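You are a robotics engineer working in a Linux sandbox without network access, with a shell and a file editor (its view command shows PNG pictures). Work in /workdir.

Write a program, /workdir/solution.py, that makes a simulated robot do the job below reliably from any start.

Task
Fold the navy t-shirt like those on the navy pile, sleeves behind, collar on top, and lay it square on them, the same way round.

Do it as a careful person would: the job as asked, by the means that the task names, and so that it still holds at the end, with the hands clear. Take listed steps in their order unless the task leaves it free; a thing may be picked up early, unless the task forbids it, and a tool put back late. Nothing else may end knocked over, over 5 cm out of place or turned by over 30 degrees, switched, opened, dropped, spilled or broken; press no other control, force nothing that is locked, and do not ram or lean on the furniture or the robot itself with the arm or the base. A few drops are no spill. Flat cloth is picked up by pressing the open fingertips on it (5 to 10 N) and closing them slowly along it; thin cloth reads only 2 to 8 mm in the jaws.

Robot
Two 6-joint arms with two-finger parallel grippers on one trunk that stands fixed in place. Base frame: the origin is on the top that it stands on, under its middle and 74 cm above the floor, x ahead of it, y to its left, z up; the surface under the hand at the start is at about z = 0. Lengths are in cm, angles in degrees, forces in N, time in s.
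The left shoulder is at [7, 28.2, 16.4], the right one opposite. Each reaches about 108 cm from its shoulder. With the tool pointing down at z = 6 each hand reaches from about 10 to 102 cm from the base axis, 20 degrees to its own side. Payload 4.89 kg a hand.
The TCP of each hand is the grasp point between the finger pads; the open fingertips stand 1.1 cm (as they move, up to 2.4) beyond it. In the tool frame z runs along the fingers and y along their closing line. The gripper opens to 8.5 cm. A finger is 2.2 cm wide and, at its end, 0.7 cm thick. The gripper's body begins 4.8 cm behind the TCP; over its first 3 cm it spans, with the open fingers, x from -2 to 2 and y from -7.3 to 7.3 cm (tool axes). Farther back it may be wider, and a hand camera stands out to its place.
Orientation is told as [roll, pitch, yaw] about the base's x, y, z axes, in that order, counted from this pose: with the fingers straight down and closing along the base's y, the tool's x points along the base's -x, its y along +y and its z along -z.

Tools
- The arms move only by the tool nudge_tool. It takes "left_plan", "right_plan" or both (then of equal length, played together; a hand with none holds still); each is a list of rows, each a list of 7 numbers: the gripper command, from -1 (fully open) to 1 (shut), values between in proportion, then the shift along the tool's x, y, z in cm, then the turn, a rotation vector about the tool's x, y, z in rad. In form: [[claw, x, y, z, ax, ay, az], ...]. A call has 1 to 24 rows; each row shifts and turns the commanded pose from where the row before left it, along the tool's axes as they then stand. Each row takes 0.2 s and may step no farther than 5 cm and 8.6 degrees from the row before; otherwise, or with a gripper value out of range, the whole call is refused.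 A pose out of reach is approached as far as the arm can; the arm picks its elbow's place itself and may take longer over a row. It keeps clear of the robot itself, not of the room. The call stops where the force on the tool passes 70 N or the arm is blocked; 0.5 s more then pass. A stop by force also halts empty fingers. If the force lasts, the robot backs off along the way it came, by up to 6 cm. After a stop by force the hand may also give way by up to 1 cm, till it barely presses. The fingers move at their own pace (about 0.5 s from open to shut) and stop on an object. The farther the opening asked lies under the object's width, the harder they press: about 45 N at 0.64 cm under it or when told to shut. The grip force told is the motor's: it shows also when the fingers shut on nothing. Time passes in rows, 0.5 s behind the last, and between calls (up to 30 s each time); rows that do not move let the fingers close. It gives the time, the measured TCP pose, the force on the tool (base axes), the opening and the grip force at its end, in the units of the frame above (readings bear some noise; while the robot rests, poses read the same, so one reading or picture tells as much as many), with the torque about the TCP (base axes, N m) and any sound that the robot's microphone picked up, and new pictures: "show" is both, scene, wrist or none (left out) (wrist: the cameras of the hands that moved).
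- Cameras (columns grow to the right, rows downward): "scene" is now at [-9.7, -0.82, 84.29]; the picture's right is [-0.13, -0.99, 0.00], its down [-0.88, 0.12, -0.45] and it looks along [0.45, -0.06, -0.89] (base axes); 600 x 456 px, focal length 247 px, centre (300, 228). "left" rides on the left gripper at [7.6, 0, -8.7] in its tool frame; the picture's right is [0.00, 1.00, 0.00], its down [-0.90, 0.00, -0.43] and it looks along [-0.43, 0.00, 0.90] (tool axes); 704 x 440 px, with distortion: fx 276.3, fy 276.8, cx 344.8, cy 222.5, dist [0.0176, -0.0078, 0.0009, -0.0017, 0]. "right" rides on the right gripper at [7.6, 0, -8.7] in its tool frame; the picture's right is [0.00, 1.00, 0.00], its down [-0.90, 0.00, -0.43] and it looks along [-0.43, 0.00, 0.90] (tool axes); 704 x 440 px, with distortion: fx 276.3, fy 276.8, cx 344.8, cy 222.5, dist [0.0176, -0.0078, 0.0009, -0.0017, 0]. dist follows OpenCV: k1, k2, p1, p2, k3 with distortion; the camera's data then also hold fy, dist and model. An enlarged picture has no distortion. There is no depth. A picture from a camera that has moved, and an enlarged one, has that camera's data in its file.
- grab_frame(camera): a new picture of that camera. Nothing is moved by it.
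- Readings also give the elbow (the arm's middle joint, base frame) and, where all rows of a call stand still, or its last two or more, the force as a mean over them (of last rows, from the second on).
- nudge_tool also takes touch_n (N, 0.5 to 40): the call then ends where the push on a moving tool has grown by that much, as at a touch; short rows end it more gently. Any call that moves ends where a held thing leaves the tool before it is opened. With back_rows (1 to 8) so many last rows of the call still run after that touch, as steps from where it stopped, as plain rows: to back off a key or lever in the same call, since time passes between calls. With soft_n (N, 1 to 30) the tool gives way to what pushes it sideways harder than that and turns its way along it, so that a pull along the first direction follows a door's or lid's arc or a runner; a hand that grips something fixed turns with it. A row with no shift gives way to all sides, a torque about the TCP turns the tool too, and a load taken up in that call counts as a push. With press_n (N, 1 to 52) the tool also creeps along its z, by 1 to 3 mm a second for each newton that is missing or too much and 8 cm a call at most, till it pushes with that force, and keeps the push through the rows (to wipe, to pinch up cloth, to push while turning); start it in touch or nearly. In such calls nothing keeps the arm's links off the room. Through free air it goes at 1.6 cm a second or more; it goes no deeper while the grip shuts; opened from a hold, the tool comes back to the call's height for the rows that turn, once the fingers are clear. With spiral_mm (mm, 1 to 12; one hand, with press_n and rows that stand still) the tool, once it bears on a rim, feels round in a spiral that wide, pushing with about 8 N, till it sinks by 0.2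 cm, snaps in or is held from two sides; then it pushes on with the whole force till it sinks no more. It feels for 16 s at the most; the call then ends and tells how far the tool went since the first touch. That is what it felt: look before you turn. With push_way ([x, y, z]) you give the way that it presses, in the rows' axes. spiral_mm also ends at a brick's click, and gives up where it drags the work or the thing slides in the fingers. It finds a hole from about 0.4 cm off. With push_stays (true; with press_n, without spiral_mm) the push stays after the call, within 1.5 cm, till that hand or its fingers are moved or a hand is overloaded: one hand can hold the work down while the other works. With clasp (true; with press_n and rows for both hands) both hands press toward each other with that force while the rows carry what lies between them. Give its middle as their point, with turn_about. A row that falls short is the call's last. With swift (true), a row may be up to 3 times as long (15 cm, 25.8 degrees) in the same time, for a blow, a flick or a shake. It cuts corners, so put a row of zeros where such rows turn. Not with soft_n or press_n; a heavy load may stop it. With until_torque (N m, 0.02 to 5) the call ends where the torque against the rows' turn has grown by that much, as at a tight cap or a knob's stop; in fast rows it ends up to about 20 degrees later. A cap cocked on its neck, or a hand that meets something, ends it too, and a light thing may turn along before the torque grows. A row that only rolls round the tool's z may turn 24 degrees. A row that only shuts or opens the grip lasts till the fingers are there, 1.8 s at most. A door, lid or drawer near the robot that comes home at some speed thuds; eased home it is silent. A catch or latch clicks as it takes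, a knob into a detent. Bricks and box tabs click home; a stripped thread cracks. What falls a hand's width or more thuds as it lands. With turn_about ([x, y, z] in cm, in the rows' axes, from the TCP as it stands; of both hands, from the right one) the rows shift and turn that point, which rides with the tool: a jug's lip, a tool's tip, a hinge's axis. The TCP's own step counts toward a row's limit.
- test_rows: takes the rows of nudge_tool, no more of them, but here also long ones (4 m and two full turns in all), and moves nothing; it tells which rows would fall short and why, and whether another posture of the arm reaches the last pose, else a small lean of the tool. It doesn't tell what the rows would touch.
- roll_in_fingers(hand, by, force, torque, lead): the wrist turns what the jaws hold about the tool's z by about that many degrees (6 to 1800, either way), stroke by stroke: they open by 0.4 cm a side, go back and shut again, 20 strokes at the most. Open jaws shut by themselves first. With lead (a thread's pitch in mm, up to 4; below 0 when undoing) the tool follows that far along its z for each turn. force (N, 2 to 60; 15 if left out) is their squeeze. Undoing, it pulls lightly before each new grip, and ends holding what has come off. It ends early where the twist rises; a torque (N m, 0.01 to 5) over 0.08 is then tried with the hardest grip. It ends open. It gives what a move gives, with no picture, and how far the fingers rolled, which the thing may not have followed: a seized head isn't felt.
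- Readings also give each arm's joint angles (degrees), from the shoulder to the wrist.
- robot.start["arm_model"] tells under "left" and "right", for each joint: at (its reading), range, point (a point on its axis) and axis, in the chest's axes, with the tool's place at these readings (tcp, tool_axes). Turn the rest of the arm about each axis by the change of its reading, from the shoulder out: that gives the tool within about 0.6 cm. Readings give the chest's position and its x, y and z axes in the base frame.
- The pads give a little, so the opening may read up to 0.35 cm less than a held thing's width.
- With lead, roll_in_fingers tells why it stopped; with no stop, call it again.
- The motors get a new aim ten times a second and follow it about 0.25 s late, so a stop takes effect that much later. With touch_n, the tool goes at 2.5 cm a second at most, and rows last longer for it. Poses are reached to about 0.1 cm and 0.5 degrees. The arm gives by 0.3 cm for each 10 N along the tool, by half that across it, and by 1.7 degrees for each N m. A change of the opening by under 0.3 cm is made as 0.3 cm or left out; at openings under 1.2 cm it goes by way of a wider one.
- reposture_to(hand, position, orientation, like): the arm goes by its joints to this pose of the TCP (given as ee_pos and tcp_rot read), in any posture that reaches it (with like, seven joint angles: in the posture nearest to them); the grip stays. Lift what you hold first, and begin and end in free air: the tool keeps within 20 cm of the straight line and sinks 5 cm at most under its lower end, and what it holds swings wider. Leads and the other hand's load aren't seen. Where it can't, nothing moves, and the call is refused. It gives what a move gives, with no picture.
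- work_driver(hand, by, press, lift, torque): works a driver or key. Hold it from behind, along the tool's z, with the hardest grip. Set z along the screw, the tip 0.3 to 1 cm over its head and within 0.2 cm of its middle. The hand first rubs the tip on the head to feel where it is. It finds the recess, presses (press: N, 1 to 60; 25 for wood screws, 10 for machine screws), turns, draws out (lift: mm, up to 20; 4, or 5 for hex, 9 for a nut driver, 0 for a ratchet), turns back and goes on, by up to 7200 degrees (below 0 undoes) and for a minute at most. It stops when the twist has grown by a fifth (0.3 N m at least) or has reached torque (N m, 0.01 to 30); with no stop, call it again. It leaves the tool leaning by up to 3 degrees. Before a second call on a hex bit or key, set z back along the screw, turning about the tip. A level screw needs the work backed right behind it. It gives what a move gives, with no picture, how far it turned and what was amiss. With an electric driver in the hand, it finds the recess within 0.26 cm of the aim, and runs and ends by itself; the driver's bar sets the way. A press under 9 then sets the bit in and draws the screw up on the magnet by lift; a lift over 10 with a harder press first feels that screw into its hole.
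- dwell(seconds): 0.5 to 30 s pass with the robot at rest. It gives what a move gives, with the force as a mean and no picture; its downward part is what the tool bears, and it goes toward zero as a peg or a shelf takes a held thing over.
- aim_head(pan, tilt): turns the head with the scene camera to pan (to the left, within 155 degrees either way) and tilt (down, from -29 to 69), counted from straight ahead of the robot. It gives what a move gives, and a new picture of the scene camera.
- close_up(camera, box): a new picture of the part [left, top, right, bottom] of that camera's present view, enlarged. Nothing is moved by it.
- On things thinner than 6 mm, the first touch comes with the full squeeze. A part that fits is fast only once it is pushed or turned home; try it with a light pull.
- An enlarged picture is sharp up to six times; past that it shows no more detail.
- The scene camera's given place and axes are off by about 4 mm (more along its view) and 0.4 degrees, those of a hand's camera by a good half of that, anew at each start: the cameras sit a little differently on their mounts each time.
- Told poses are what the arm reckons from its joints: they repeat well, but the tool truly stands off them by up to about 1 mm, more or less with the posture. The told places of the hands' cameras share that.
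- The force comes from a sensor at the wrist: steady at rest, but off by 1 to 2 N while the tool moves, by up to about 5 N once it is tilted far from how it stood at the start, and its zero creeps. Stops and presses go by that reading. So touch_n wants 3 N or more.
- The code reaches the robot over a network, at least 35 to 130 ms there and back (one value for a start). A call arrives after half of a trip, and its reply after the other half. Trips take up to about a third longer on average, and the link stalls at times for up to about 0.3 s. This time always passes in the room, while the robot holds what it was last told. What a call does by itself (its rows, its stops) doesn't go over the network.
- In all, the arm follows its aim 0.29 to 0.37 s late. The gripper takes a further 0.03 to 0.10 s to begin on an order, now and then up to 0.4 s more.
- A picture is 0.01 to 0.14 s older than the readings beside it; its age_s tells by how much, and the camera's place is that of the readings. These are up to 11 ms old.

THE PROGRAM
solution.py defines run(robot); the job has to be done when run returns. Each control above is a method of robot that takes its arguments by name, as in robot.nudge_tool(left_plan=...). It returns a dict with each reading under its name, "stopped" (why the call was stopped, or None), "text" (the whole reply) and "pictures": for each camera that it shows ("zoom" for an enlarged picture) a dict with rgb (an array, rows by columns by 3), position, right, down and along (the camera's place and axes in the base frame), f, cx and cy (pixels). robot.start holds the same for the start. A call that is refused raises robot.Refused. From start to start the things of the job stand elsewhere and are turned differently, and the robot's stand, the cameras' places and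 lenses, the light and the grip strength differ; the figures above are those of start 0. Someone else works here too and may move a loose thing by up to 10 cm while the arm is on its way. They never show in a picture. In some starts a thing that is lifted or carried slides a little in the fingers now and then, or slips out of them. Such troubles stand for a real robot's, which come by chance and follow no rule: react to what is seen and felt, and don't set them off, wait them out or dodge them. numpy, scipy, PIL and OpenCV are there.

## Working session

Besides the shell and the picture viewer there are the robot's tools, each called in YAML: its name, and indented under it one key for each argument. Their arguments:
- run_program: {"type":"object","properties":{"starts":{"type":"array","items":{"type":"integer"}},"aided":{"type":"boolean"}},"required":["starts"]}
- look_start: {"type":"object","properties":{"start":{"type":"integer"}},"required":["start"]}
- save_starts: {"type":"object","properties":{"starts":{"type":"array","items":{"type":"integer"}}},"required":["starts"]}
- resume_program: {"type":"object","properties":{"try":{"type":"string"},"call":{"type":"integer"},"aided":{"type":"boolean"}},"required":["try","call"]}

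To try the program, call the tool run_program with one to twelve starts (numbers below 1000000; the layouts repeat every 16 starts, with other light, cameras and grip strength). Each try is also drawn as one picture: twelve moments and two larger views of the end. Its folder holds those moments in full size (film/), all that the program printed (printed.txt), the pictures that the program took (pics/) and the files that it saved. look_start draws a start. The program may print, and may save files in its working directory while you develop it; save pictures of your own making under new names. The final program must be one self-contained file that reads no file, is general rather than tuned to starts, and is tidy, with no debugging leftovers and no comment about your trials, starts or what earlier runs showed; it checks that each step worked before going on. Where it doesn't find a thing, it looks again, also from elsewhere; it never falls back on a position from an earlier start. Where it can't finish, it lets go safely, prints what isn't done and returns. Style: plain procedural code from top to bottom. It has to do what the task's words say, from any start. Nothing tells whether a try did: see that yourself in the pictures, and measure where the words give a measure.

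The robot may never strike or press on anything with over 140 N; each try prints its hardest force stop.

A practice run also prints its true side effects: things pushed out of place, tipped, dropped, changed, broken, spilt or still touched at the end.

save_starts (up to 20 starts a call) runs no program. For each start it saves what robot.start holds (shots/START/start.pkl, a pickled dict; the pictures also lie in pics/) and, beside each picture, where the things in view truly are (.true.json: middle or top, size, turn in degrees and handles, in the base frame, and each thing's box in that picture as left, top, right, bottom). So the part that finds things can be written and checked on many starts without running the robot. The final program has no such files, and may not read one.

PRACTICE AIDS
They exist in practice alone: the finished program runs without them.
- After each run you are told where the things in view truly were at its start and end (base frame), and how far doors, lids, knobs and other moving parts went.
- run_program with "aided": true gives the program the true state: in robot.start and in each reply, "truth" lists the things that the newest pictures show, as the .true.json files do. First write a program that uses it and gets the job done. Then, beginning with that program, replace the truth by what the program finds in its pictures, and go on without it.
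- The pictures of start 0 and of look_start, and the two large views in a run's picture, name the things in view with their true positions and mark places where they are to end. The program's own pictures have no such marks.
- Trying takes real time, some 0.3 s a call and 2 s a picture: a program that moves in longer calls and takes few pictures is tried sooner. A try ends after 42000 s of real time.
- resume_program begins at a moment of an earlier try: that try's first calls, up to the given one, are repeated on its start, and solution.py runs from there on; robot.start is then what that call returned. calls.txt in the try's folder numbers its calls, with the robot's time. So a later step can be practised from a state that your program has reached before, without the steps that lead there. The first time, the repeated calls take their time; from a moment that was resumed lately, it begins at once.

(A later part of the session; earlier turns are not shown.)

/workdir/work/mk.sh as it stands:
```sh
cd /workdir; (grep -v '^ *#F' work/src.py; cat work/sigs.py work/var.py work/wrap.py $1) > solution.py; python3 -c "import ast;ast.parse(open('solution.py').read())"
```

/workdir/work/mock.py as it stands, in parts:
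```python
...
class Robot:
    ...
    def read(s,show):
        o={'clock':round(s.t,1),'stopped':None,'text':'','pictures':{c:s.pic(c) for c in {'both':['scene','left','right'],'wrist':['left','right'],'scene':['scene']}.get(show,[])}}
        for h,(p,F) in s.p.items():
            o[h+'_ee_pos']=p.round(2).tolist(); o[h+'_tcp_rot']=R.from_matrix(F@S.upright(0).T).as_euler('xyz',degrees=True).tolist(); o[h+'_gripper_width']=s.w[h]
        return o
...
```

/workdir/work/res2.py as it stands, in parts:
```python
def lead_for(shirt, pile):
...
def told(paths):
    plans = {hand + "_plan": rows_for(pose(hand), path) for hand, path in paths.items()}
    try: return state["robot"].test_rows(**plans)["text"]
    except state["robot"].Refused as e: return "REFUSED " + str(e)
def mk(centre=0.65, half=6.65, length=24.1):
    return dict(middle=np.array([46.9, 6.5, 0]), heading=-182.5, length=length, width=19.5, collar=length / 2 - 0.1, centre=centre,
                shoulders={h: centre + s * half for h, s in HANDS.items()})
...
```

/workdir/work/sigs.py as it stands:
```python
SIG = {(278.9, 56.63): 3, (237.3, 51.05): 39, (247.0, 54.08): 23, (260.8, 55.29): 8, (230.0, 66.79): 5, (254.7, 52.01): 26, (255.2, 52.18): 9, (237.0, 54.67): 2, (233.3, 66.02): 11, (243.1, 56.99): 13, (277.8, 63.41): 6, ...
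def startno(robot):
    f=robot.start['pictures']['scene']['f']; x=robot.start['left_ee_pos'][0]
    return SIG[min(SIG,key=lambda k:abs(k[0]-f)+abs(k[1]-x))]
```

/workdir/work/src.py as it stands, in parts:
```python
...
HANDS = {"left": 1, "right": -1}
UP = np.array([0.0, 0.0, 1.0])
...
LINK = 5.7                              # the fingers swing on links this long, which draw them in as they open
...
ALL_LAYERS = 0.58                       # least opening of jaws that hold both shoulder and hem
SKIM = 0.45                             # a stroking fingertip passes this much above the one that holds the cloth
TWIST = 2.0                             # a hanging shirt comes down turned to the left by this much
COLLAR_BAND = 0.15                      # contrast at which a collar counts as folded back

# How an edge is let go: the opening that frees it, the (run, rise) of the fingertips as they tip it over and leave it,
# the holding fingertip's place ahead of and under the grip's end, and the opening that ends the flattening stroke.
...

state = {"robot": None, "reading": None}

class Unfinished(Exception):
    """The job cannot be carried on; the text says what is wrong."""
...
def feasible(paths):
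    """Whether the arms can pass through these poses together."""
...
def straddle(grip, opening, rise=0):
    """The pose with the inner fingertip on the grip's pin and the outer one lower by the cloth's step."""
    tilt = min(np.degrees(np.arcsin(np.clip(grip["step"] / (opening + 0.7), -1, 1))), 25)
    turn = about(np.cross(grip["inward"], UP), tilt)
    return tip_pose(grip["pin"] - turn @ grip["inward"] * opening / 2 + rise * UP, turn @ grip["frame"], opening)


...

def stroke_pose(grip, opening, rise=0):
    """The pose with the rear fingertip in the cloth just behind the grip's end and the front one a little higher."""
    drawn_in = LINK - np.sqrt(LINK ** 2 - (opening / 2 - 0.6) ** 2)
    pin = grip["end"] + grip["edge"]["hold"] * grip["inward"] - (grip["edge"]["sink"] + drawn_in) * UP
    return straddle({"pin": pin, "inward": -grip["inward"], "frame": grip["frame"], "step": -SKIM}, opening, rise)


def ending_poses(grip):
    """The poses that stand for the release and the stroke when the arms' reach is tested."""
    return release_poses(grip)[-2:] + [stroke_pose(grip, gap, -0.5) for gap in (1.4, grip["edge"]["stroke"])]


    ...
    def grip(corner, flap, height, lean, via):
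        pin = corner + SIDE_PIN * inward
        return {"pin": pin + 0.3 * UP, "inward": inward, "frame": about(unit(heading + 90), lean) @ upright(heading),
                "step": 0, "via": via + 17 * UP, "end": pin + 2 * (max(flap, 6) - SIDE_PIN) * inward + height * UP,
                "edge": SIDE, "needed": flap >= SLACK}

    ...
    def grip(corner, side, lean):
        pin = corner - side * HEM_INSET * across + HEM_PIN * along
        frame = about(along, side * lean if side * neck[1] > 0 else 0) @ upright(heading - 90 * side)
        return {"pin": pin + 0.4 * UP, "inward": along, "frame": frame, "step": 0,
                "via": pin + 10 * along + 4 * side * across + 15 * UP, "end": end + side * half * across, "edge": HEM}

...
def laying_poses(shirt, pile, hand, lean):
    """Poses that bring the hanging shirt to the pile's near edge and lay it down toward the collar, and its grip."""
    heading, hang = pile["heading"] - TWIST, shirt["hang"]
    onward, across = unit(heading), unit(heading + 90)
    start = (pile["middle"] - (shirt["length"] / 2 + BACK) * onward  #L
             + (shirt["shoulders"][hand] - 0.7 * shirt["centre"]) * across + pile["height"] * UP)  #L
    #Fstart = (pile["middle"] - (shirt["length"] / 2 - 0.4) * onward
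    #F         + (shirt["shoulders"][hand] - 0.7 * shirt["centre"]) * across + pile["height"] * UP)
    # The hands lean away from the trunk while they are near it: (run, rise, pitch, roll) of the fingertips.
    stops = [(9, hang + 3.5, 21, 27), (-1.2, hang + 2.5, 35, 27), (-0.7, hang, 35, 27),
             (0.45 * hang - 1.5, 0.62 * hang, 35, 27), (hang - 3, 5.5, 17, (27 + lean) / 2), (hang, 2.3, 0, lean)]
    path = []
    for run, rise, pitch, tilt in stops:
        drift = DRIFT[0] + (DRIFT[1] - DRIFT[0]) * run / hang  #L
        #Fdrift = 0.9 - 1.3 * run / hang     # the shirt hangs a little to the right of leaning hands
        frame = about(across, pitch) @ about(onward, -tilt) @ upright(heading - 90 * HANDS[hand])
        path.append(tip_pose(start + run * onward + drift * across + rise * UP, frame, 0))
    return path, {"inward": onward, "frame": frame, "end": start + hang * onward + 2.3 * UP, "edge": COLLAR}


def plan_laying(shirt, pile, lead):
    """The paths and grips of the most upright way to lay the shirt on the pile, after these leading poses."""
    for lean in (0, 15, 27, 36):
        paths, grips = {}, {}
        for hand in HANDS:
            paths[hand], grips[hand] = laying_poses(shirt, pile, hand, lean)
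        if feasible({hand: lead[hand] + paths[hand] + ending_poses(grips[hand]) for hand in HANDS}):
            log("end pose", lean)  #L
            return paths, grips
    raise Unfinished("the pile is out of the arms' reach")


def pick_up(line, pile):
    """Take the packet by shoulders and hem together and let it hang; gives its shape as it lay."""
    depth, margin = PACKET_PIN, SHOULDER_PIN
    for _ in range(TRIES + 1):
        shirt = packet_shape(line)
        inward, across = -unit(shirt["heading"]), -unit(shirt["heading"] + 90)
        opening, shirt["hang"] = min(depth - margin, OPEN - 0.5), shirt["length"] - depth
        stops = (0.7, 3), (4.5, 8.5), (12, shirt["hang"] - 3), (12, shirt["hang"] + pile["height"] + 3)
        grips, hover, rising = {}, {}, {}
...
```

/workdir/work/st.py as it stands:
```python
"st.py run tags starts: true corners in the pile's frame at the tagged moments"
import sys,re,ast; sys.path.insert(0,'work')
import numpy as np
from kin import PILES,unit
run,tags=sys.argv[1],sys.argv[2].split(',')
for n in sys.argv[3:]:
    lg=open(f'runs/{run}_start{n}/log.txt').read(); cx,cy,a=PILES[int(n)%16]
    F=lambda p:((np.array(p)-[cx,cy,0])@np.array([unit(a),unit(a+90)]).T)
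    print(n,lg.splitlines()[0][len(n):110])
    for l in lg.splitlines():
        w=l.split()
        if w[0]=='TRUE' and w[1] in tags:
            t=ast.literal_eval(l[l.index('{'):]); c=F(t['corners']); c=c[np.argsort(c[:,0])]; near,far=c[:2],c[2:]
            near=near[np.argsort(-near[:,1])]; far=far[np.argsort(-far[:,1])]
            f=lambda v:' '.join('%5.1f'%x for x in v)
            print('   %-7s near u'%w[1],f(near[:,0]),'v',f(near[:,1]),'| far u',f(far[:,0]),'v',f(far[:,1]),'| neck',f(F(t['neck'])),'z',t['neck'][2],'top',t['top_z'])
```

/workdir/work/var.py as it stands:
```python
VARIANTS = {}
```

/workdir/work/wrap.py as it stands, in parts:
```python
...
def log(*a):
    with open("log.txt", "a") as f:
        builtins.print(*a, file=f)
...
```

```bash
cd /workdir; cat > work/resv.py <<'E'
PILES = [(32.2,-34.9,-15),(36.5,-28.4,-6),(34.6,-39.6,-12),(26.6,-24.3,12),(26.6,-32.5,19),(29.7,-48.2,-15),(35.1,-27,-5),(37.2,-39.5,-12),(23.5,-22.7,-14),(27.7,-25.3,-10),(29.9,-35.4,21),(38.3,-39.4,-6),(31.4,-33.4,-1),(32.7,-40.5,-23),(24.2,-20.6,-19),(27.4,-25.9,1)]
def experiment():
    import re
    for n, (x, y, a) in enumerate(PILES):
      for centre, half, length in ((0.65, 6.65, 24.1), (-0.3, 6.4, 23.0)):
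        shirt = mk(centre, half, length); pile = dict(middle=np.array([x - 0.6, y - 0.2, 0]), heading=a + 0.8, length=22, width=18.3, height=5.6)
        lead = lead_for(shirt, pile); out = []
        for leans in ((0, 0), (8, 0), (15, 0), (0, -8), (8, 8), (15, 8), (15, 15), (27, 15), (27, 27)):
            paths, grips = {}, {}
            for hand, lean in zip(HANDS, leans):
                paths[hand], grips[hand] = laying_poses(shirt, pile, hand, lean); grips[hand]["end"][2] += 0.7
            t = told({hand: lead[hand] + paths[hand] + ending_poses(grips[hand]) for hand in HANDS})
            if "every row" in t: out.append("ok")
            else: out.append("/".join(l[0] + re.search(r"row (\d+)", l).group(1) + ("A" if "other arm" in l else "B" if "body" in l else "?") for l in t.splitlines() if "fall short" in l) or t[:60])
        log(n, " ".join("%-10s" % o for o in out))
E
sh work/mk.sh "work/resv.py work/res2.py"; python3 work/mock.py 200
```

```text
0 0 0
k         ok         ok         ok         ok         ok         ok         ok         ok        
15 ok         ok         ok         ok         ok         ok         ok         ok         ok        
```

resume_program:
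  try: "031_start4"
  call: 42
  aided: false

```text
start 4: the program ran to its end; ended at 120 s after 288 calls; force stops 0; side effects: none; picture: runs/033_start4/film.png
truly, at the start (base frame, cm): navy t-shirt middle [38.1, 7.0, 0.2], its own corners (two of the hem, then the upper outer ends) [[15.0, -9.7, 0.2], [15.0, 23.6, 0.2], [49.6, 32.2, 0.3], [49.6, -18.2, 0.3]], the middle of its top edge [58.4, 7.0, 0.2], 100% lying open; mailing bags pack middle [62.5, 50.0, 1.8], turned -90.0 degrees; tissue paper pack middle [62.5, -36.0, 1.8], turned -90.0 degrees; folded red t-shirt middle [36.5, 45.8, 3.1], turned -89.0 degrees; folded red t-shirt middle [36.9, 45.1, 1.0], turned -91.0 degrees; folded navy t-shirt middle [26.6, -32.5, 5.2], turned -71.0 degrees; folded navy t-shirt middle [26.5, -32.7, 3.1], turned -70.0 degrees; folded navy t-shirt middle [27.3, -32.8, 1.0], turned -72.0 degrees
truly, at the end (base frame, cm): navy t-shirt middle [48.4, 6.7, 1.1], its own corners (two of the hem, then the upper outer ends) [[39.2, 10.5, 1.0], [39.7, 2.7, 0.9], [44.7, 11.9, 0.5], [44.5, 1.8, 0.9]], the middle of its top edge [36.2, 6.9, 0.2], 29% lying open; folded navy t-shirt middle [26.6, -32.5, 5.2], turned -71.0 degrees; folded navy t-shirt middle [26.5, -32.7, 3.1], turned -70.0 degrees; folded navy t-shirt middle [27.3, -32.8, 1.0], turned -72.0 degrees; tissue paper pack middle [62.5, -36.0, 1.8], turned -90.0 degrees; folded red t-shirt middle [36.5, 45.8, 3.1], turned -89.0 degrees; folded red t-shirt middle [36.9, 45.1, 1.0], turned -91.0 degrees
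```

```bash
cd /workdir; cat runs/033_start4/log.txt
```

```text
0 ok         ok         ok         ok         ok         ok         ok         ok         ok        
0 ok         ok         ok         ok         ok         ok         ok         ok         ok        
1 ok         ok         ok         ok         ok         ok         ok         ok         ok        
1 ok         ok         ok         ok         ok         ok         ok         ok         ok        
2 ok         ok         ok         ok         ok         ok         ok         ok         ok        
2 ok         ok         ok         ok         ok         ok         ok         ok         ok        
3 ok         ok         ok         ok         ok         ok         ok         ok         ok        
3 ok         ok         ok         ok         ok         ok         ok         ok         ok        
4 l16A/r16A  l16A/r16A  l16A/r16A  l16A/r16A  ok         ok         r16B       r16B       r16B      
4 l16A/r16A  l16A/r16A  l16A/r16A  l16A/r16A  ok         ok         r16B       r16B       r16B      
5 l14?       l15?       ok         l14?       l15?       ok         ok         ok         ok        
5 l14?       l15?       l16A       l14?       l15?       ok         ok         ok         r16B      
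6 ok         ok         ok         ok         ok         ok         ok         ok         ok        
6 ok         ok         ok         ok         ok         ok         ok         ok         ok        
7 ok         ok         ok         ok         ok         ok         ok         ok         ok        
7 ok         ok         ok         ok         ok         ok         ok         ok         ok        
8 r16B       r16B       r16B       r13B       ok         ok         ok         ok         ok        
8 r16B       r16B       r16B       r13B       ok         ok         ok         ok         ok        
9 ok         ok         ok         r16B       ok         ok         ok         ok         ok        
9 ok         ok         ok         r16B       ok         ok         ok         ok         ok        
10 ok         ok         ok         l16A       ok         ok         ok         ok         r16B      
10 l16A       l16A       l16A       ok         ok         ok         ok         ok         r16B      
11 ok         ok         ok         ok         ok         ok         ok         ok         ok        
11 ok         ok         ok         ok         ok         ok         ok         ok         ok        
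12 ok         ok         ok         ok         ok         ok         ok         ok         ok        
12 ok         ok         ok         ok         ok         ok         ok         ok         ok        
13 ok         ok         ok         ok         ok         ok         ok         ok         ok        
13 ok         ok         ok         ok         ok         ok         ok         ok         ok        
14 ok         ok         ok         r16B       ok         ok         ok         ok         ok        
14 ok         ok         ok         r16B       ok         ok         ok         ok         ok        
15 ok         ok         ok         ok         ok         ok         ok         ok         ok        
15 ok         ok         ok         ok         ok         ok         ok         ok         ok        
```

```bash
cd /workdir; python3 work/st.py 031 laid,freed,end 8 10 12 7 13 2| cut -c1-130; grep -v TRUE runs/031_start9/log.txt | sed -n 4,32p | cut -c1-150; grep -h "^neck" runs/031_start{8,10,12,2}/log.txt
```

```text
8  {}
   laid    near u -10.5  -9.8 v   9.0  -9.9 | far u   6.6   5.5 v   9.4  -9.9 | neck   3.1  -1.0 z 8.1 top 10.8
   freed   near u  -9.9  -9.7 v   9.4  -9.5 | far u   9.3   9.6 v   9.2  -8.9 | neck  10.3  -0.6 z 6.5 top 9.7
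   end     near u  -8.4  -9.8 v  10.1  -8.7 | far u  10.4   9.6 v   9.3  -9.6 | neck  11.0  -1.4 z 6.4 top 9.6
10  {}
   laid    near u -10.2 -10.5 v   9.7  -9.2 | far u   6.0   5.2 v   8.9 -10.1 | neck   3.2  -0.9 z 8.4 top 10.5
   freed   near u -10.2 -10.6 v   9.7  -9.2 | far u   9.0   8.3 v   8.7  -9.1 | neck   5.0  -0.3 z 9.2 top 11.9
   end     near u  -9.1 -10.7 v  10.3  -8.5 | far u  10.8   8.8 v   8.1  -9.6 | neck  10.4  -1.3 z 6.4 top 9.4
12  {}
   laid    near u -10.8 -10.4 v   9.0  -9.9 | far u   6.7   6.6 v   8.4  -9.1 | neck   3.6  -0.7 z 8.1 top 10.6
   freed   near u -10.7 -10.1 v   9.0 -10.0 | far u   9.5   9.5 v   8.7  -9.3 | neck  10.4  -0.3 z 6.5 top 10.1
   end     near u  -9.6 -10.2 v   9.7  -9.2 | far u  10.8   9.4 v   8.6  -9.6 | neck  10.6  -0.6 z 6.4 top 9.3
7  {}
   laid    near u -10.2 -10.1 v   9.2  -9.7 | far u   7.0   5.4 v   9.6  -9.7 | neck   4.0  -0.8 z 7.9 top 10.5
   freed   near u -10.4 -10.2 v   9.1  -9.7 | far u   7.0   8.0 v   9.6  -8.4 | neck   4.9  -0.7 z 8.3 top 11.8
   end     near u -10.4 -10.2 v   9.1  -9.7 | far u   8.1   8.9 v   9.0  -8.4 | neck   9.4  -0.5 z 6.4 top 10.3
13  {}
   laid    near u  -9.5  -9.5 v   9.3  -9.4 | far u   6.4   5.2 v   9.5  -9.5 | neck   3.5  -0.7 z 8.2 top 10.5
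   freed   near u  -9.7  -9.6 v   9.3  -9.5 | far u   9.0   9.8 v  10.0  -8.5 | neck   4.9  -0.5 z 8.2 top 11.7
   end     near u  -9.7  -9.6 v   9.3  -9.5 | far u   8.9   9.9 v  10.0  -9.0 | neck   9.8  -0.3 z 6.7 top 10.0
2  {}
   laid    near u  -9.7 -10.5 v  10.3  -8.7 | far u   6.0   5.7 v   9.6  -9.4 | neck   3.6  -0.3 z 7.8 top 10.5
   freed   near u  -9.7 -10.3 v  10.4  -8.6 | far u  10.0   9.7 v   9.6  -9.0 | neck  10.3  -0.2 z 8.1 top 10.1
   end     near u  -9.6 -10.3 v  10.4  -8.6 | far u  10.1   9.7 v   9.8  -9.1 | neck  10.5  -0.2 z 6.5 top 9.6
shirt [37.4 12.4  0. ] 0.25 1544
flaps [ 6.8 15.4]
gap 43.1
side 1 [15.1 28.5  0. ] [48.7 37.9  0. ] [ 6.8 15.4]
try 30 0 left
wrong left 0.0
wrong right 0.0
pinch t=13.2 w=0.0,0.2 z=4.2,2.62 
flaps [ 6.8 13.6]
gap 43.4
side 1 [15.3 28.8  0. ] [48.8 36.8  0. ] [ 6.8 13.6]
try 33 0 left
wrong left 0.0
wrong right 0.0
pinch t=25.6 w=0.32,0.28 z=2.78,2.62 
over t=28.6 w=0.32,0.28 z=3.31,3.13 
spread t=36.9 w=6.4,6.36 z=2.53,2.37  [(9.6, -1.6, 0.47), (6.5, -2.0, 0.17)]
flaps [-0.2 -0.1]
flaps [ 7.  16.4]
gap 10.5
side -1 [15.2 -3.1  0. ] [ 48.6 -12.1   0. ] [ 7.  16.4]
try 0 0 right
wrong right 0.0
wrong left 0.0
pinch t=47.4 w=0.32,0.4 z=2.63,2.63 
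over t=50.2 w=0.32,0.36 z=3.46,3.12 
spread t=58.7 w=6.36,6.36 z=2.59,2.36  [(5.9, -2.1, 0.14), (6.3, -2.3, 0.21)]
flaps [-0.2 -1. ]
hem [59.4 13.7  0. ] 0.0 18.3 18.3 44.4
neck [ 5. -5.] 1.5 2.4
neck [ 4.7 -5.6] 2.8 0.3
neck [ 4.6 -5.8] 0.8 1.9
neck [ 5.2 -5.1] 2.5 3.4
```

```bash
cd /workdir; python3 - <<'E'
s=open('work/src.py').read()
old=s[s.index('def plan_laying'):s.index('def pick_up')]
new='''def plan_laying(shirt, pile, lead):
    """The paths and grips of the most upright way to lay the shirt on the pile, after these leading poses."""
    # Where no way leaves room for the whole stroke at the end, one will do that leaves room to let go.
    for ending in (slice(None), slice(2)):
        for lean in (0, 6, 10, 15, 21, 27, 36):
            paths, grips = {}, {}
            for hand in HANDS:
                paths[hand], grips[hand] = laying_poses(shirt, pile, hand, lean)
            if feasible({hand: lead[hand] + paths[hand] + ending_poses(grips[hand])[ending] for hand in HANDS}):
                log("end pose", lean, ending)  #L
                return paths, grips
    raise Unfinished("the pile is out of the arms' reach")


'''
s=s.replace(old,new).replace('"end": start + hang * onward + 2.3 * UP','"end": start + hang * onward + 3.0 * UP')
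open('work/src.py','w').write(s)
E
tail -n 14 runs/031_start8/calls.txt; grep -E "^(spread|touch|laid|end pose)" runs/031_start{8,10,12,2,13,1}/log.txt | awk -F: '{print substr($1,9), $2}' | grep -v "t=[0-9][0-9]\." | cut -c1-120
echo 'RES = dict(cuts=[8,11,14,17,20])' > work/resv.py; sh work/mk.sh "work/resv.py work/res.py"
```

```text
54 102.5 s test_rows
55 107.2 s nudge_tool
56 110.4 s nudge_tool
57 112.1 s nudge_tool
58 112.2 s grab_frame
59 112.2 s grab_frame
60 115.5 s nudge_tool
61 115.5 s grab_frame
62 115.6 s grab_frame
63 116.9 s nudge_tool
64 122.1 s nudge_tool
65 123.4 s nudge_tool
66 126.3 s nudge_tool
67 127.8 s nudge_tool
_start8/log.txt end pose 15
_start8/log.txt end pose 15
_start8/log.txt laid t=110.4 w=0.84,0.79 z=10.31,10.21 
_start8/log.txt touch t=112.1 w=0.84,0.79 z=10.26,10.21 
_start8/log.txt spread t=122.1 w=7.36,7.25 z=8.55,8.93  [(4.9, -4.2, 0.09), (4.9, -1.6, 0.28)]
_start10/log.txt end pose 0
_start10/log.txt end pose 0
_start10/log.txt laid t=112.8 w=0.81,0.81 z=10.36,10.33 
_start10/log.txt touch t=114.5 w=0.81,0.81 z=10.25,10.24 
_start10/log.txt spread t=124.5 w=7.37,7.21 z=8.38,8.88  [(3.7, -2.8, 0.05), (5.1, -2.0, 0.26)]
_start12/log.txt end pose 0
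_start12/log.txt end pose 0
_start12/log.txt laid t=123.9 w=0.8,0.77 z=10.3,10.28 
_start12/log.txt touch t=125.7 w=0.8,0.77 z=10.23,10.31 
_start12/log.txt spread t=135.8 w=7.33,7.15 z=8.53,8.77  [(5.5, -1.0, 0.23), (5.4, -3.1, 0.16)]
_start2/log.txt end pose 0
_start2/log.txt end pose 0
_start2/log.txt laid t=115.4 w=0.79,0.79 z=10.47,10.42 
_start2/log.txt touch t=117.2 w=0.79,0.79 z=10.23,10.34 
_start2/log.txt spread t=127.4 w=7.2,7.2 z=8.66,8.75  [(6.4, -3.0, 0.24), (5.1, -3.1, 0.15)]
_start13/log.txt end pose 0
_start13/log.txt end pose 0
_start13/log.txt laid t=111.9 w=0.75,0.82 z=10.58,10.53 
_start13/log.txt touch t=113.6 w=0.75,0.82 z=10.37,10.32 
_start13/log.txt spread t=124.3 w=7.24,7.24 z=8.69,8.75  [(6.3, -2.3, 0.31), (5.8, -2.7, 0.26)]
_start1/log.txt end pose 0
_start1/log.txt end pose 0
_start1/log.txt laid t=114.6 w=0.75,0.75 z=10.17,10.08 
_start1/log.txt touch t=116.3 w=0.75,0.75 z=10.28,10.14 
_start1/log.txt spread t=126.1 w=7.24,7.21 z=8.74,8.74  [(6.5, -2.4, 0.31), (5.2, -2.9, 0.16)]
```

resume_program:
  try: "031_start8"
  call: 62
  aided: true

```text
start 8: the program ran to its end; ended at 129 s after 22 calls; force stops 0; side effects: none; picture: runs/034_start8/film.png
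truly, at the start (base frame, cm): navy t-shirt middle [38.1, 12.0, 0.2], its own corners (two of the hem, then the upper outer ends) [[15.0, -4.7, 0.2], [15.0, 28.6, 0.2], [49.6, 37.2, 0.3], [49.6, -13.2, 0.3]], the middle of its top edge [58.4, 12.0, 0.2], 100% lying open; mailing bags pack middle [62.5, 55.0, 1.8], turned -90.0 degrees; folded red t-shirt middle [36.5, 50.8, 3.1], turned -89.0 degrees; tissue paper pack middle [62.5, -31.0, 1.8], turned -90.0 degrees; folded red t-shirt middle [36.9, 50.1, 1.0], turned -91.0 degrees; folded navy t-shirt middle [23.5, -22.7, 5.2], turned -104.0 degrees; folded navy t-shirt middle [23.3, -23.3, 3.1], turned -103.0 degrees
truly, at the end (base frame, cm): navy t-shirt middle [23.5, -22.9, 7.4], its own corners (two of the hem, then the upper outer ends) [[33.9, -20.0, 7.3], [30.5, -27.6, 7.2], [27.5, -19.7, 7.8], [25.2, -27.7, 7.4]], the middle of its top edge [33.8, -26.7, 6.4], 28% lying open; folded navy t-shirt middle [23.6, -22.8, 5.2], turned -104.0 degrees; folded navy t-shirt middle [23.3, -23.3, 3.1], turned -103.0 degrees; folded navy t-shirt middle [23.7, -23.8, 1.0], turned -105.0 degrees; tissue paper pack middle [62.5, -31.0, 1.8], turned -90.0 degrees
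```

```bash
cd /workdir; grep -v TRUE runs/034_start8/log.txt; python3 work/st.py 034 part,end 8; python3 - <<'E'
from PIL import Image
import glob
fs=sorted(glob.glob('runs/034_start8/pics/*_left.png'))[-7:-1]
ims=[Image.open(f).crop((100,100,604,440)) for f in fs]
W=Image.new('RGB',(504*3,340*2))
for i,m in enumerate(ims): W.paste(m.point(lambda v:255*(v/255)**.6),((i%3)*504,(i//3)*340))
W.save('work/v.png')
E
```

```text
0 {'cuts': [8, 11, 14, 17, 20]}
grips {'left': array([ 30.21, -17.75,   8.56]), 'right': array([ 26.91, -30.12,   8.58])}
down t=117.0 w=1.36,1.44 z=10.04,10.1  [(1.0, -0.9, -0.08), (1.0, -0.1, 0.02)]
spread t=119.3 w=1.36,1.44 z=9.72,9.72  [(5.0, -1.6, 0.0), (6.3, -1.9, 0.11)]
spread t=120.7 w=2.76,2.81 z=9.69,9.7  [(5.7, -2.4, 0.03), (6.1, -1.9, 0.2)]
spread t=122.1 w=4.04,4.04 z=9.55,9.54  [(6.2, -3.1, 0.06), (7.0, -1.9, 0.22)]
spread t=124.1 w=5.16,5.44 z=9.25,9.37  [(4.9, -3.2, -0.0), (5.2, -2.0, 0.19)]
spread t=125.5 w=6.84,6.76 z=8.91,9.09  [(2.6, -2.6, 0.03), (4.7, -1.1, 0.26)]
spread t=126.9 w=7.36,7.25 z=8.58,8.9  [(4.8, -4.2, 0.04), (6.4, -1.8, 0.27)]
8  {'cuts': [8, 11, 14, 17, 20]}
   part    near u  -9.8  -9.6 v   9.4  -9.6 | far u   9.3   9.5 v   9.3  -9.0 | neck  10.3  -0.7 z 6.5 top 9.6
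   part    near u  -9.8  -9.6 v   9.4  -9.6 | far u   9.3   9.6 v   9.3  -9.1 | neck  10.2  -0.8 z 6.5 top 9.6
   part    near u  -9.8  -9.6 v   9.4  -9.6 | far u   9.3   9.6 v   9.2  -9.1 | neck  10.2  -0.9 z 6.4 top 9.6
   part    near u  -9.6  -9.6 v   9.5  -9.5 | far u   9.4   9.4 v   9.4  -9.2 | neck  10.2  -1.0 z 6.4 top 9.6
   part    near u  -8.9  -9.6 v   9.8  -9.1 | far u   9.9   9.3 v   9.3  -9.0 | neck  10.4  -1.2 z 6.4 top 9.8
   part    near u  -8.7  -9.5 v  10.0  -8.9 | far u  10.1   8.9 v   9.2  -9.3 | neck  10.4  -1.3 z 6.4 top 9.8
   end     near u  -8.5  -9.8 v  10.0  -8.8 | far u  10.3   9.8 v   9.3  -9.4 | neck  11.0  -1.4 z 6.4 top 9.6
```

View /workdir/work/v.png

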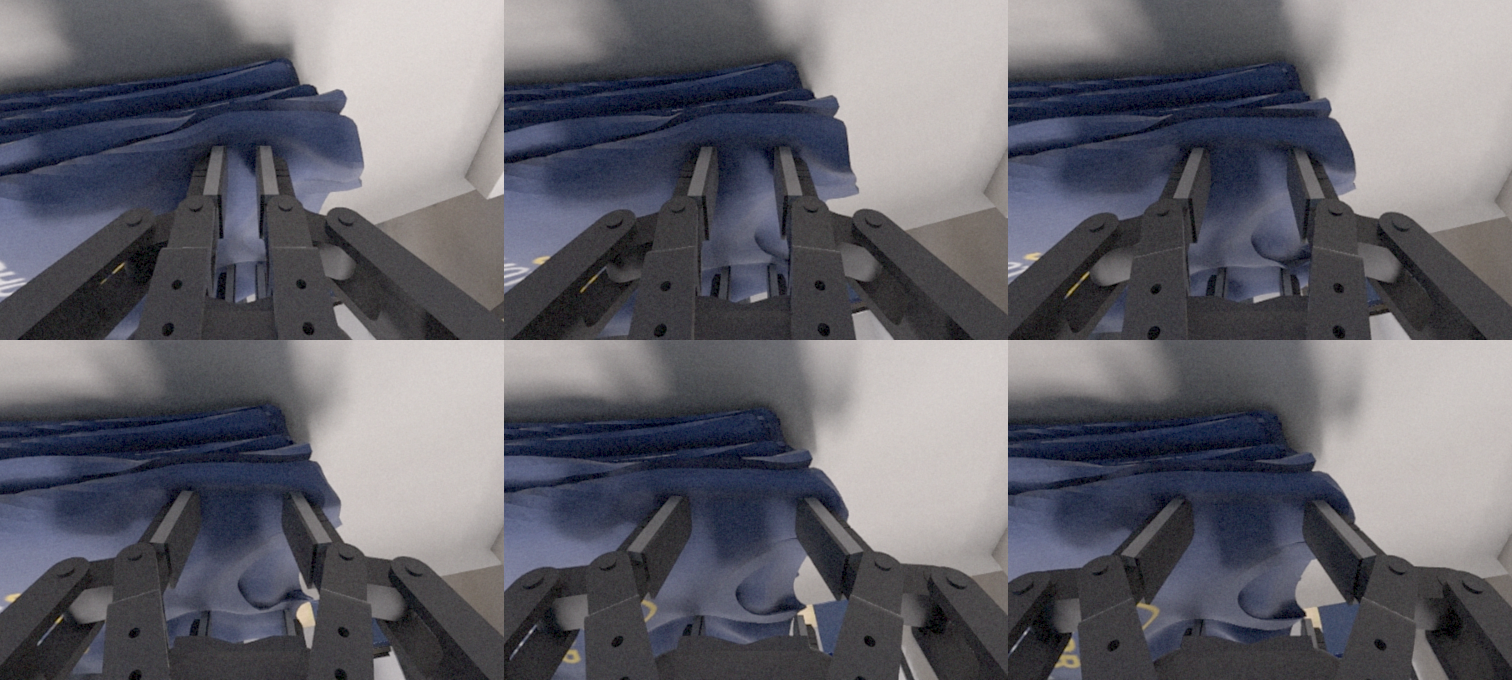

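```bash
cd /workdir; python3 - <<'E'
s=open('work/src.py').read()
old=s[s.index('def stroke_pose('):s.index('def ending_poses')]
new='''def stroke_pose(grip, opening, rise=0):
    """The pose with the rear fingertip in the cloth just behind the grip's end and the front one a little higher."""
    edge = grip["edge"]
    drawn_in = LINK - np.sqrt(LINK ** 2 - (opening / 2 - 0.6) ** 2)
    pin = grip["end"] + edge["hold"] * grip["inward"] - (edge["sink"] + drawn_in) * UP
    skim = np.interp(opening, (1.4, edge["stroke"]), edge["skim"])
    return straddle({"pin": pin, "inward": -grip["inward"], "frame": grip["frame"], "step": -skim}, opening, rise)


'''
s=s.replace(old,new)
s=s.replace('''SKIM = 0.45                             # a stroking fingertip passes this much above the one that holds the cloth
''','')
old=s[s.index('# How an edge is let go'):s.index('state = {')]
new='''# How an edge is let go and stroked flat:
#     opening     the opening that frees it
#     push        the (run, rise) of the fingertips as they tip it over and leave it
#     hold, sink  the holding fingertip's place ahead of the grip's end and under it
#     stroke      the opening at the end of the stroke
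#     skim        the stroking fingertip's height over the holding one, at the stroke's beginning and end
SIDE = {"opening": 2.2, "push": ((0.8, 0.4), (1.1, 5)), "hold": -1.2, "sink": 0.2, "stroke": 6.5, "skim": (0.45, 0.45)}
HEM = {"opening": 4.5, "push": ((0.9, 0.4), (1.2, 5)), "hold": -1.0, "sink": 0.2, "stroke": 6.5, "skim": (0.45, 0.45)}
COLLAR = {"opening": 5.5, "push": ((0.8, 0.4), (1.1, 8)), "hold": -1.6, "sink": 1.2, "stroke": 7.2, "skim": (0.35, 1.1)}

'''
s=s.replace(old,new)
open('work/src.py','w').write(s)
E
echo 'RES = dict()' > work/resv.py; sh work/mk.sh "work/resv.py work/res.py"
```

```text
(no output)
```

resume_program:
  try: "031_start8"
  call: 62
  aided: true

```text
start 8: the program ran to its end; ended at 129 s after 7 calls; force stops 0; side effects: none; picture: runs/035_start8/film.png
truly, at the start (base frame, cm): navy t-shirt middle [38.1, 12.0, 0.2], its own corners (two of the hem, then the upper outer ends) [[15.0, -4.7, 0.2], [15.0, 28.6, 0.2], [49.6, 37.2, 0.3], [49.6, -13.2, 0.3]], the middle of its top edge [58.4, 12.0, 0.2], 100% lying open; mailing bags pack middle [62.5, 55.0, 1.8], turned -90.0 degrees; folded red t-shirt middle [36.5, 50.8, 3.1], turned -89.0 degrees; tissue paper pack middle [62.5, -31.0, 1.8], turned -90.0 degrees; folded red t-shirt middle [36.9, 50.1, 1.0], turned -91.0 degrees; folded navy t-shirt middle [23.5, -22.7, 5.2], turned -104.0 degrees; folded navy t-shirt middle [23.3, -23.3, 3.1], turned -103.0 degrees
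truly, at the end (base frame, cm): navy t-shirt middle [23.7, -22.8, 7.4], its own corners (two of the hem, then the upper outer ends) [[34.3, -20.4, 7.4], [30.5, -27.6, 7.2], [27.7, -19.8, 7.7], [25.2, -27.7, 7.3]], the middle of its top edge [33.6, -26.9, 6.4], 28% lying open; folded navy t-shirt middle [23.6, -22.8, 5.2], turned -104.0 degrees; folded navy t-shirt middle [23.3, -23.3, 3.1], turned -103.0 degrees; folded navy t-shirt middle [23.7, -23.8, 1.0], turned -105.0 degrees; tissue paper pack middle [62.5, -31.0, 1.8], turned -90.0 degrees
```

```bash
cd /workdir; grep -v TRUE runs/035_start8/log.txt; python3 work/st.py 035 part,end 8; tail -n 9 runs/031_start10/calls.txt
```

```text
0 {}
grips {'left': array([ 30.19, -17.74,   8.55]), 'right': array([ 26.92, -30.12,   8.58])}
down t=116.9 w=1.36,1.44 z=10.09,10.05  [(0.5, -1.3, -0.17), (1.3, 0.0, 0.02)]
spread t=126.9 w=7.36,7.15 z=8.14,9.23  [(5.5, -3.9, 0.0), (7.1, -1.1, 0.34)]
8  {}
   part    near u  -7.8  -9.5 v  10.4  -8.3 | far u  10.6   9.2 v   8.9  -8.9 | neck  10.5  -1.8 z 6.4 top 10.0
   end     near u  -7.9  -9.8 v  10.4  -8.5 | far u  10.7   9.6 v   8.9  -9.5 | neck  10.8  -1.6 z 6.4 top 9.6
54 114.7 s grab_frame
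55 117.7 s nudge_tool
56 117.8 s grab_frame
57 117.9 s grab_frame
58 119.2 s nudge_tool
59 124.5 s nudge_tool
60 125.9 s nudge_tool
61 129.6 s nudge_tool
62 131.2 s nudge_tool
```

```bash
cd /workdir; ls runs/035_start8/pics runs/035_start8/film | tr '\n' ' '; python3 - <<'E'
from PIL import Image
import glob
fs=[sorted(glob.glob('runs/035_start8/pics/*_%s.png'%h))[-2] for h in ('left','right')]
ims=[Image.open(f).crop((130,130,574,440)).resize((777,542),Image.LANCZOS).point(lambda v:255*(v/255)**.6) for f in fs]
W=Image.new('RGB',(777*2,542))
for i,m in enumerate(ims): W.paste(m,(i*777,0))
W.save('work/v.png')
E
```

```text
runs/035_start8/film: 00_116s.png 01_116s.png 02_116s.png 03_127s.png 04_127s.png 05_127s.png 06_127s.png 07_127s.png 08_127s.png 09_129s.png 10_129s.png 11_129s.png  runs/035_start8/pics: 080_right.json 080_right.png 084_left.json 084_left.png 085_right.json 085_right.png 087_left.json 087_left.png 088_right.json 088_right.png 
```

View /workdir/work/v.png

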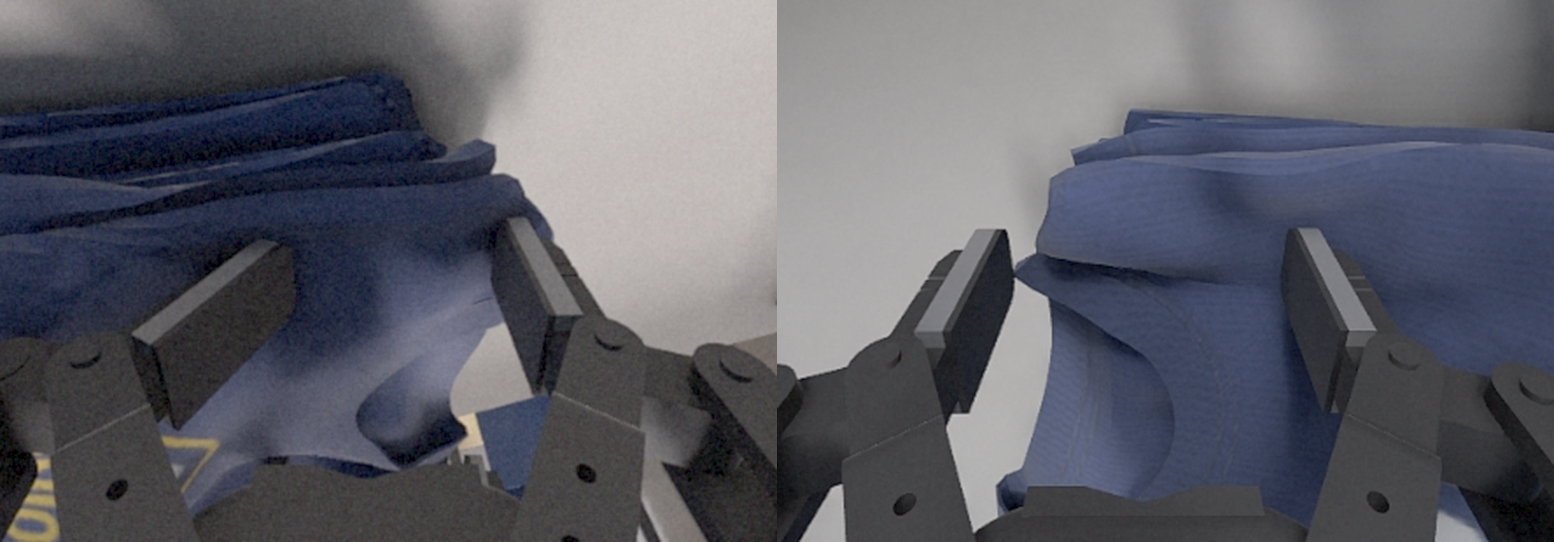

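```bash
cd /workdir; echo 'RES = dict(force=4, skim=(0.45, 0.45))' > work/resv.py; sh work/mk.sh "work/resv.py work/res.py"
```

```text
(no output)
```

resume_program:
  try: "031_start8"
  call: 62
  aided: true

```text
start 8: the program ran to its end; ended at 124 s after 7 calls; force stops 0; side effects: none; picture: runs/036_start8/film.png
truly, at the start (base frame, cm): navy t-shirt middle [38.1, 12.0, 0.2], its own corners (two of the hem, then the upper outer ends) [[15.0, -4.7, 0.2], [15.0, 28.6, 0.2], [49.6, 37.2, 0.3], [49.6, -13.2, 0.3]], the middle of its top edge [58.4, 12.0, 0.2], 100% lying open; mailing bags pack middle [62.5, 55.0, 1.8], turned -90.0 degrees; folded red t-shirt middle [36.5, 50.8, 3.1], turned -89.0 degrees; tissue paper pack middle [62.5, -31.0, 1.8], turned -90.0 degrees; folded red t-shirt middle [36.9, 50.1, 1.0], turned -91.0 degrees; folded navy t-shirt middle [23.5, -22.7, 5.2], turned -104.0 degrees; folded navy t-shirt middle [23.3, -23.3, 3.1], turned -103.0 degrees
truly, at the end (base frame, cm): navy t-shirt middle [23.6, -22.8, 7.4], its own corners (two of the hem, then the upper outer ends) [[33.8, -20.1, 7.3], [30.5, -27.5, 7.2], [27.6, -19.6, 7.9], [25.1, -27.7, 7.4]], the middle of its top edge [33.9, -26.8, 6.4], 28% lying open; folded navy t-shirt middle [23.5, -22.8, 5.2], turned -104.0 degrees; folded navy t-shirt middle [23.3, -23.3, 3.1], turned -103.0 degrees; folded navy t-shirt middle [23.7, -23.8, 1.0], turned -105.0 degrees; tissue paper pack middle [62.5, -31.0, 1.8], turned -90.0 degrees
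```

```bash
cd /workdir; echo 'RES = dict(force=2.5, skim=(0.45, 0.6))' > work/resv.py; sh work/mk.sh "work/resv.py work/res.py"
```

```text
(no output)
```

resume_program:
  try: "031_start8"
  call: 62
  aided: true

```text
start 8: the program ran to its end; ended at 124 s after 7 calls; force stops 0; side effects: none; picture: runs/037_start8/film.png
truly, at the start (base frame, cm): navy t-shirt middle [38.1, 12.0, 0.2], its own corners (two of the hem, then the upper outer ends) [[15.0, -4.7, 0.2], [15.0, 28.6, 0.2], [49.6, 37.2, 0.3], [49.6, -13.2, 0.3]], the middle of its top edge [58.4, 12.0, 0.2], 100% lying open; mailing bags pack middle [62.5, 55.0, 1.8], turned -90.0 degrees; folded red t-shirt middle [36.5, 50.8, 3.1], turned -89.0 degrees; tissue paper pack middle [62.5, -31.0, 1.8], turned -90.0 degrees; folded red t-shirt middle [36.9, 50.1, 1.0], turned -91.0 degrees; folded navy t-shirt middle [23.5, -22.7, 5.2], turned -104.0 degrees; folded navy t-shirt middle [23.3, -23.3, 3.1], turned -103.0 degrees
truly, at the end (base frame, cm): navy t-shirt middle [23.7, -22.8, 7.4], its own corners (two of the hem, then the upper outer ends) [[33.9, -20.1, 7.3], [30.5, -27.6, 7.2], [27.8, -19.7, 8.0], [25.2, -27.7, 7.4]], the middle of its top edge [34.0, -26.9, 6.4], 28% lying open; folded navy t-shirt middle [23.5, -22.7, 5.2], turned -104.0 degrees; folded navy t-shirt middle [23.3, -23.3, 3.1], turned -103.0 degrees; folded navy t-shirt middle [23.7, -23.8, 1.0], turned -105.0 degrees; tissue paper pack middle [62.5, -31.0, 1.8], turned -90.0 degrees
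```

```bash
cd /workdir; for r in 036 037; do grep -v -E "TRUE|grips" runs/${r}_start8/log.txt; python3 work/st.py $r part,end 8; done
```

```text
0 {'force': 4, 'skim': (0.45, 0.45)}
down t=116.9 w=1.36,1.44 z=10.07,10.02  [(0.3, -1.4, -0.2), (1.3, -0.1, 0.04)]
spread t=122.1 w=7.15,7.2 z=9.05,9.09  [(2.2, -2.5, 0.06), (1.6, -0.3, 0.15)]
8  {'force': 4, 'skim': (0.45, 0.45)}
   part    near u  -8.4  -9.1 v  10.1  -9.0 | far u  11.6   8.9 v   7.4  -9.3 | neck  10.5  -1.4 z 6.4 top 10.3
   end     near u  -8.3  -9.8 v  10.1  -8.7 | far u  10.1   9.7 v   9.2  -9.5 | neck  11.1  -1.5 z 6.4 top 9.6
0 {'force': 2.5, 'skim': (0.45, 0.6)}
down t=116.9 w=1.36,1.44 z=10.07,10.02  [(0.3, -1.4, -0.2), (1.3, -0.1, 0.04)]
spread t=122.1 w=7.12,7.15 z=9.19,9.28  [(1.1, -1.7, 0.05), (1.0, -0.1, 0.06)]
8  {'force': 2.5, 'skim': (0.45, 0.6)}
   part    near u  -7.9  -9.2 v  10.3  -8.7 | far u  12.1   8.8 v   7.3  -9.3 | neck  10.7  -1.6 z 6.4 top 10.5
   end     near u  -8.1  -9.7 v  10.2  -8.5 | far u  12.1   9.6 v   7.3  -9.6 | neck  11.2  -1.5 z 6.4 top 9.7
```

```bash
cd /workdir; echo 'RES = dict(force=7, skim=(0.45, 0.45), stroke=5.2)' > work/resv.py; sh work/mk.sh "work/resv.py work/res.py"
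```

```text
(no output)
```

resume_program:
  try: "031_start8"
  call: 62
  aided: true

```text
start 8: the program ran to its end; ended at 123 s after 7 calls; force stops 0; side effects: none; picture: runs/038_start8/film.png
truly, at the start (base frame, cm): navy t-shirt middle [38.1, 12.0, 0.2], its own corners (two of the hem, then the upper outer ends) [[15.0, -4.7, 0.2], [15.0, 28.6, 0.2], [49.6, 37.2, 0.3], [49.6, -13.2, 0.3]], the middle of its top edge [58.4, 12.0, 0.2], 100% lying open; mailing bags pack middle [62.5, 55.0, 1.8], turned -90.0 degrees; folded red t-shirt middle [36.5, 50.8, 3.1], turned -89.0 degrees; tissue paper pack middle [62.5, -31.0, 1.8], turned -90.0 degrees; folded red t-shirt middle [36.9, 50.1, 1.0], turned -91.0 degrees; folded navy t-shirt middle [23.5, -22.7, 5.2], turned -104.0 degrees; folded navy t-shirt middle [23.3, -23.3, 3.1], turned -103.0 degrees
truly, at the end (base frame, cm): navy t-shirt middle [23.1, -22.9, 7.4], its own corners (two of the hem, then the upper outer ends) [[33.4, -19.6, 7.4], [30.4, -27.4, 7.2], [26.8, -19.4, 7.8], [25.1, -27.7, 7.4]], the middle of its top edge [33.5, -26.2, 6.4], 28% lying open; folded navy t-shirt middle [23.5, -22.8, 5.2], turned -104.0 degrees; folded navy t-shirt middle [23.3, -23.3, 3.1], turned -103.0 degrees; folded navy t-shirt middle [23.7, -23.8, 1.0], turned -105.0 degrees; tissue paper pack middle [62.5, -31.0, 1.8], turned -90.0 degrees
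```

resume_program:
  try: "031_start10"
  call: 57
  aided: true

```text
start 10: the program ran to its end; ended at 126 s after 7 calls; force stops 0; side effects: none; picture: runs/039_start10/film.png
truly, at the start (base frame, cm): navy t-shirt middle [38.1, 2.0, 0.2], its own corners (two of the hem, then the upper outer ends) [[15.0, -14.7, 0.2], [15.0, 18.6, 0.2], [49.6, 27.2, 0.3], [49.6, -23.2, 0.3]], the middle of its top edge [58.4, 2.0, 0.2], 100% lying open; folded red t-shirt middle [36.5, 40.8, 3.1], turned -89.0 degrees; folded red t-shirt middle [36.9, 40.1, 1.0], turned -91.0 degrees; mailing bags pack middle [62.5, 45.0, 1.8], turned -90.0 degrees; tissue paper pack middle [62.5, -41.0, 1.8], turned -90.0 degrees; folded navy t-shirt middle [29.9, -35.4, 5.2], turned -69.0 degrees; folded navy t-shirt middle [29.8, -35.7, 3.1], turned -68.0 degrees; folded navy t-shirt middle [30.6, -35.8, 1.0], turned -70.0 degrees
truly, at the end (base frame, cm): navy t-shirt middle [29.0, -36.1, 7.4], its own corners (two of the hem, then the upper outer ends) [[37.2, -28.6, 7.2], [39.3, -36.0, 7.8], [28.7, -31.9, 8.1], [32.8, -39.9, 7.2]], the middle of its top edge [39.5, -32.4, 6.6], 27% lying open; folded navy t-shirt middle [29.9, -35.4, 5.2], turned -69.0 degrees; folded navy t-shirt middle [29.8, -35.7, 3.1], turned -68.0 degrees; folded navy t-shirt middle [30.6, -35.8, 1.0], turned -70.0 degrees; tissue paper pack middle [62.5, -41.0, 1.8], turned -90.0 degrees
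```

```bash
cd /workdir; for r in 038_start8 039_start10; do grep -v -E "TRUE|grips" runs/$r/log.txt; python3 work/st.py ${r%_*} part,end ${r#*start}; done
```

```text
0 {'force': 7, 'skim': (0.45, 0.45), 'stroke': 5.2}
down t=116.9 w=1.36,1.44 z=10.07,10.02  [(0.3, -1.4, -0.2), (1.3, -0.1, 0.04)]
spread t=121.7 w=5.04,5.12 z=9.34,9.36  [(6.1, -3.4, 0.13), (7.0, -1.9, 0.29)]
8  {'force': 7, 'skim': (0.45, 0.45), 'stroke': 5.2}
   part    near u  -9.7  -9.6 v   9.4  -9.5 | far u   9.4   9.4 v   9.4  -9.2 | neck  10.2  -0.9 z 6.4 top 9.5
   end     near u  -9.6  -9.7 v   9.5  -9.5 | far u  10.7   9.7 v   8.4  -9.2 | neck  10.5  -1.0 z 6.4 top 9.6
0 {'force': 7, 'skim': (0.45, 0.45), 'stroke': 5.2}
down t=119.2 w=1.4,1.35 z=10.14,10.12  [(0.4, -1.0, -0.15), (1.9, 0.7, 0.09)]
spread t=124.1 w=5.13,5.24 z=9.16,9.38  [(6.9, -2.7, 0.15), (5.7, -1.5, 0.14)]
10 {'force': 7, 'skim': (0.45, 0.45), 'stroke': 5.2}
   part    near u -10.1 -10.5 v   9.7  -9.2 | far u   8.7   8.3 v   9.2  -9.4 | neck   9.8  -0.8 z 7.8 top 9.6
   end     near u -10.2 -10.6 v   9.7  -9.2 | far u   8.8   8.8 v   9.4  -9.3 | neck  10.0  -0.6 z 6.6 top 9.8
```

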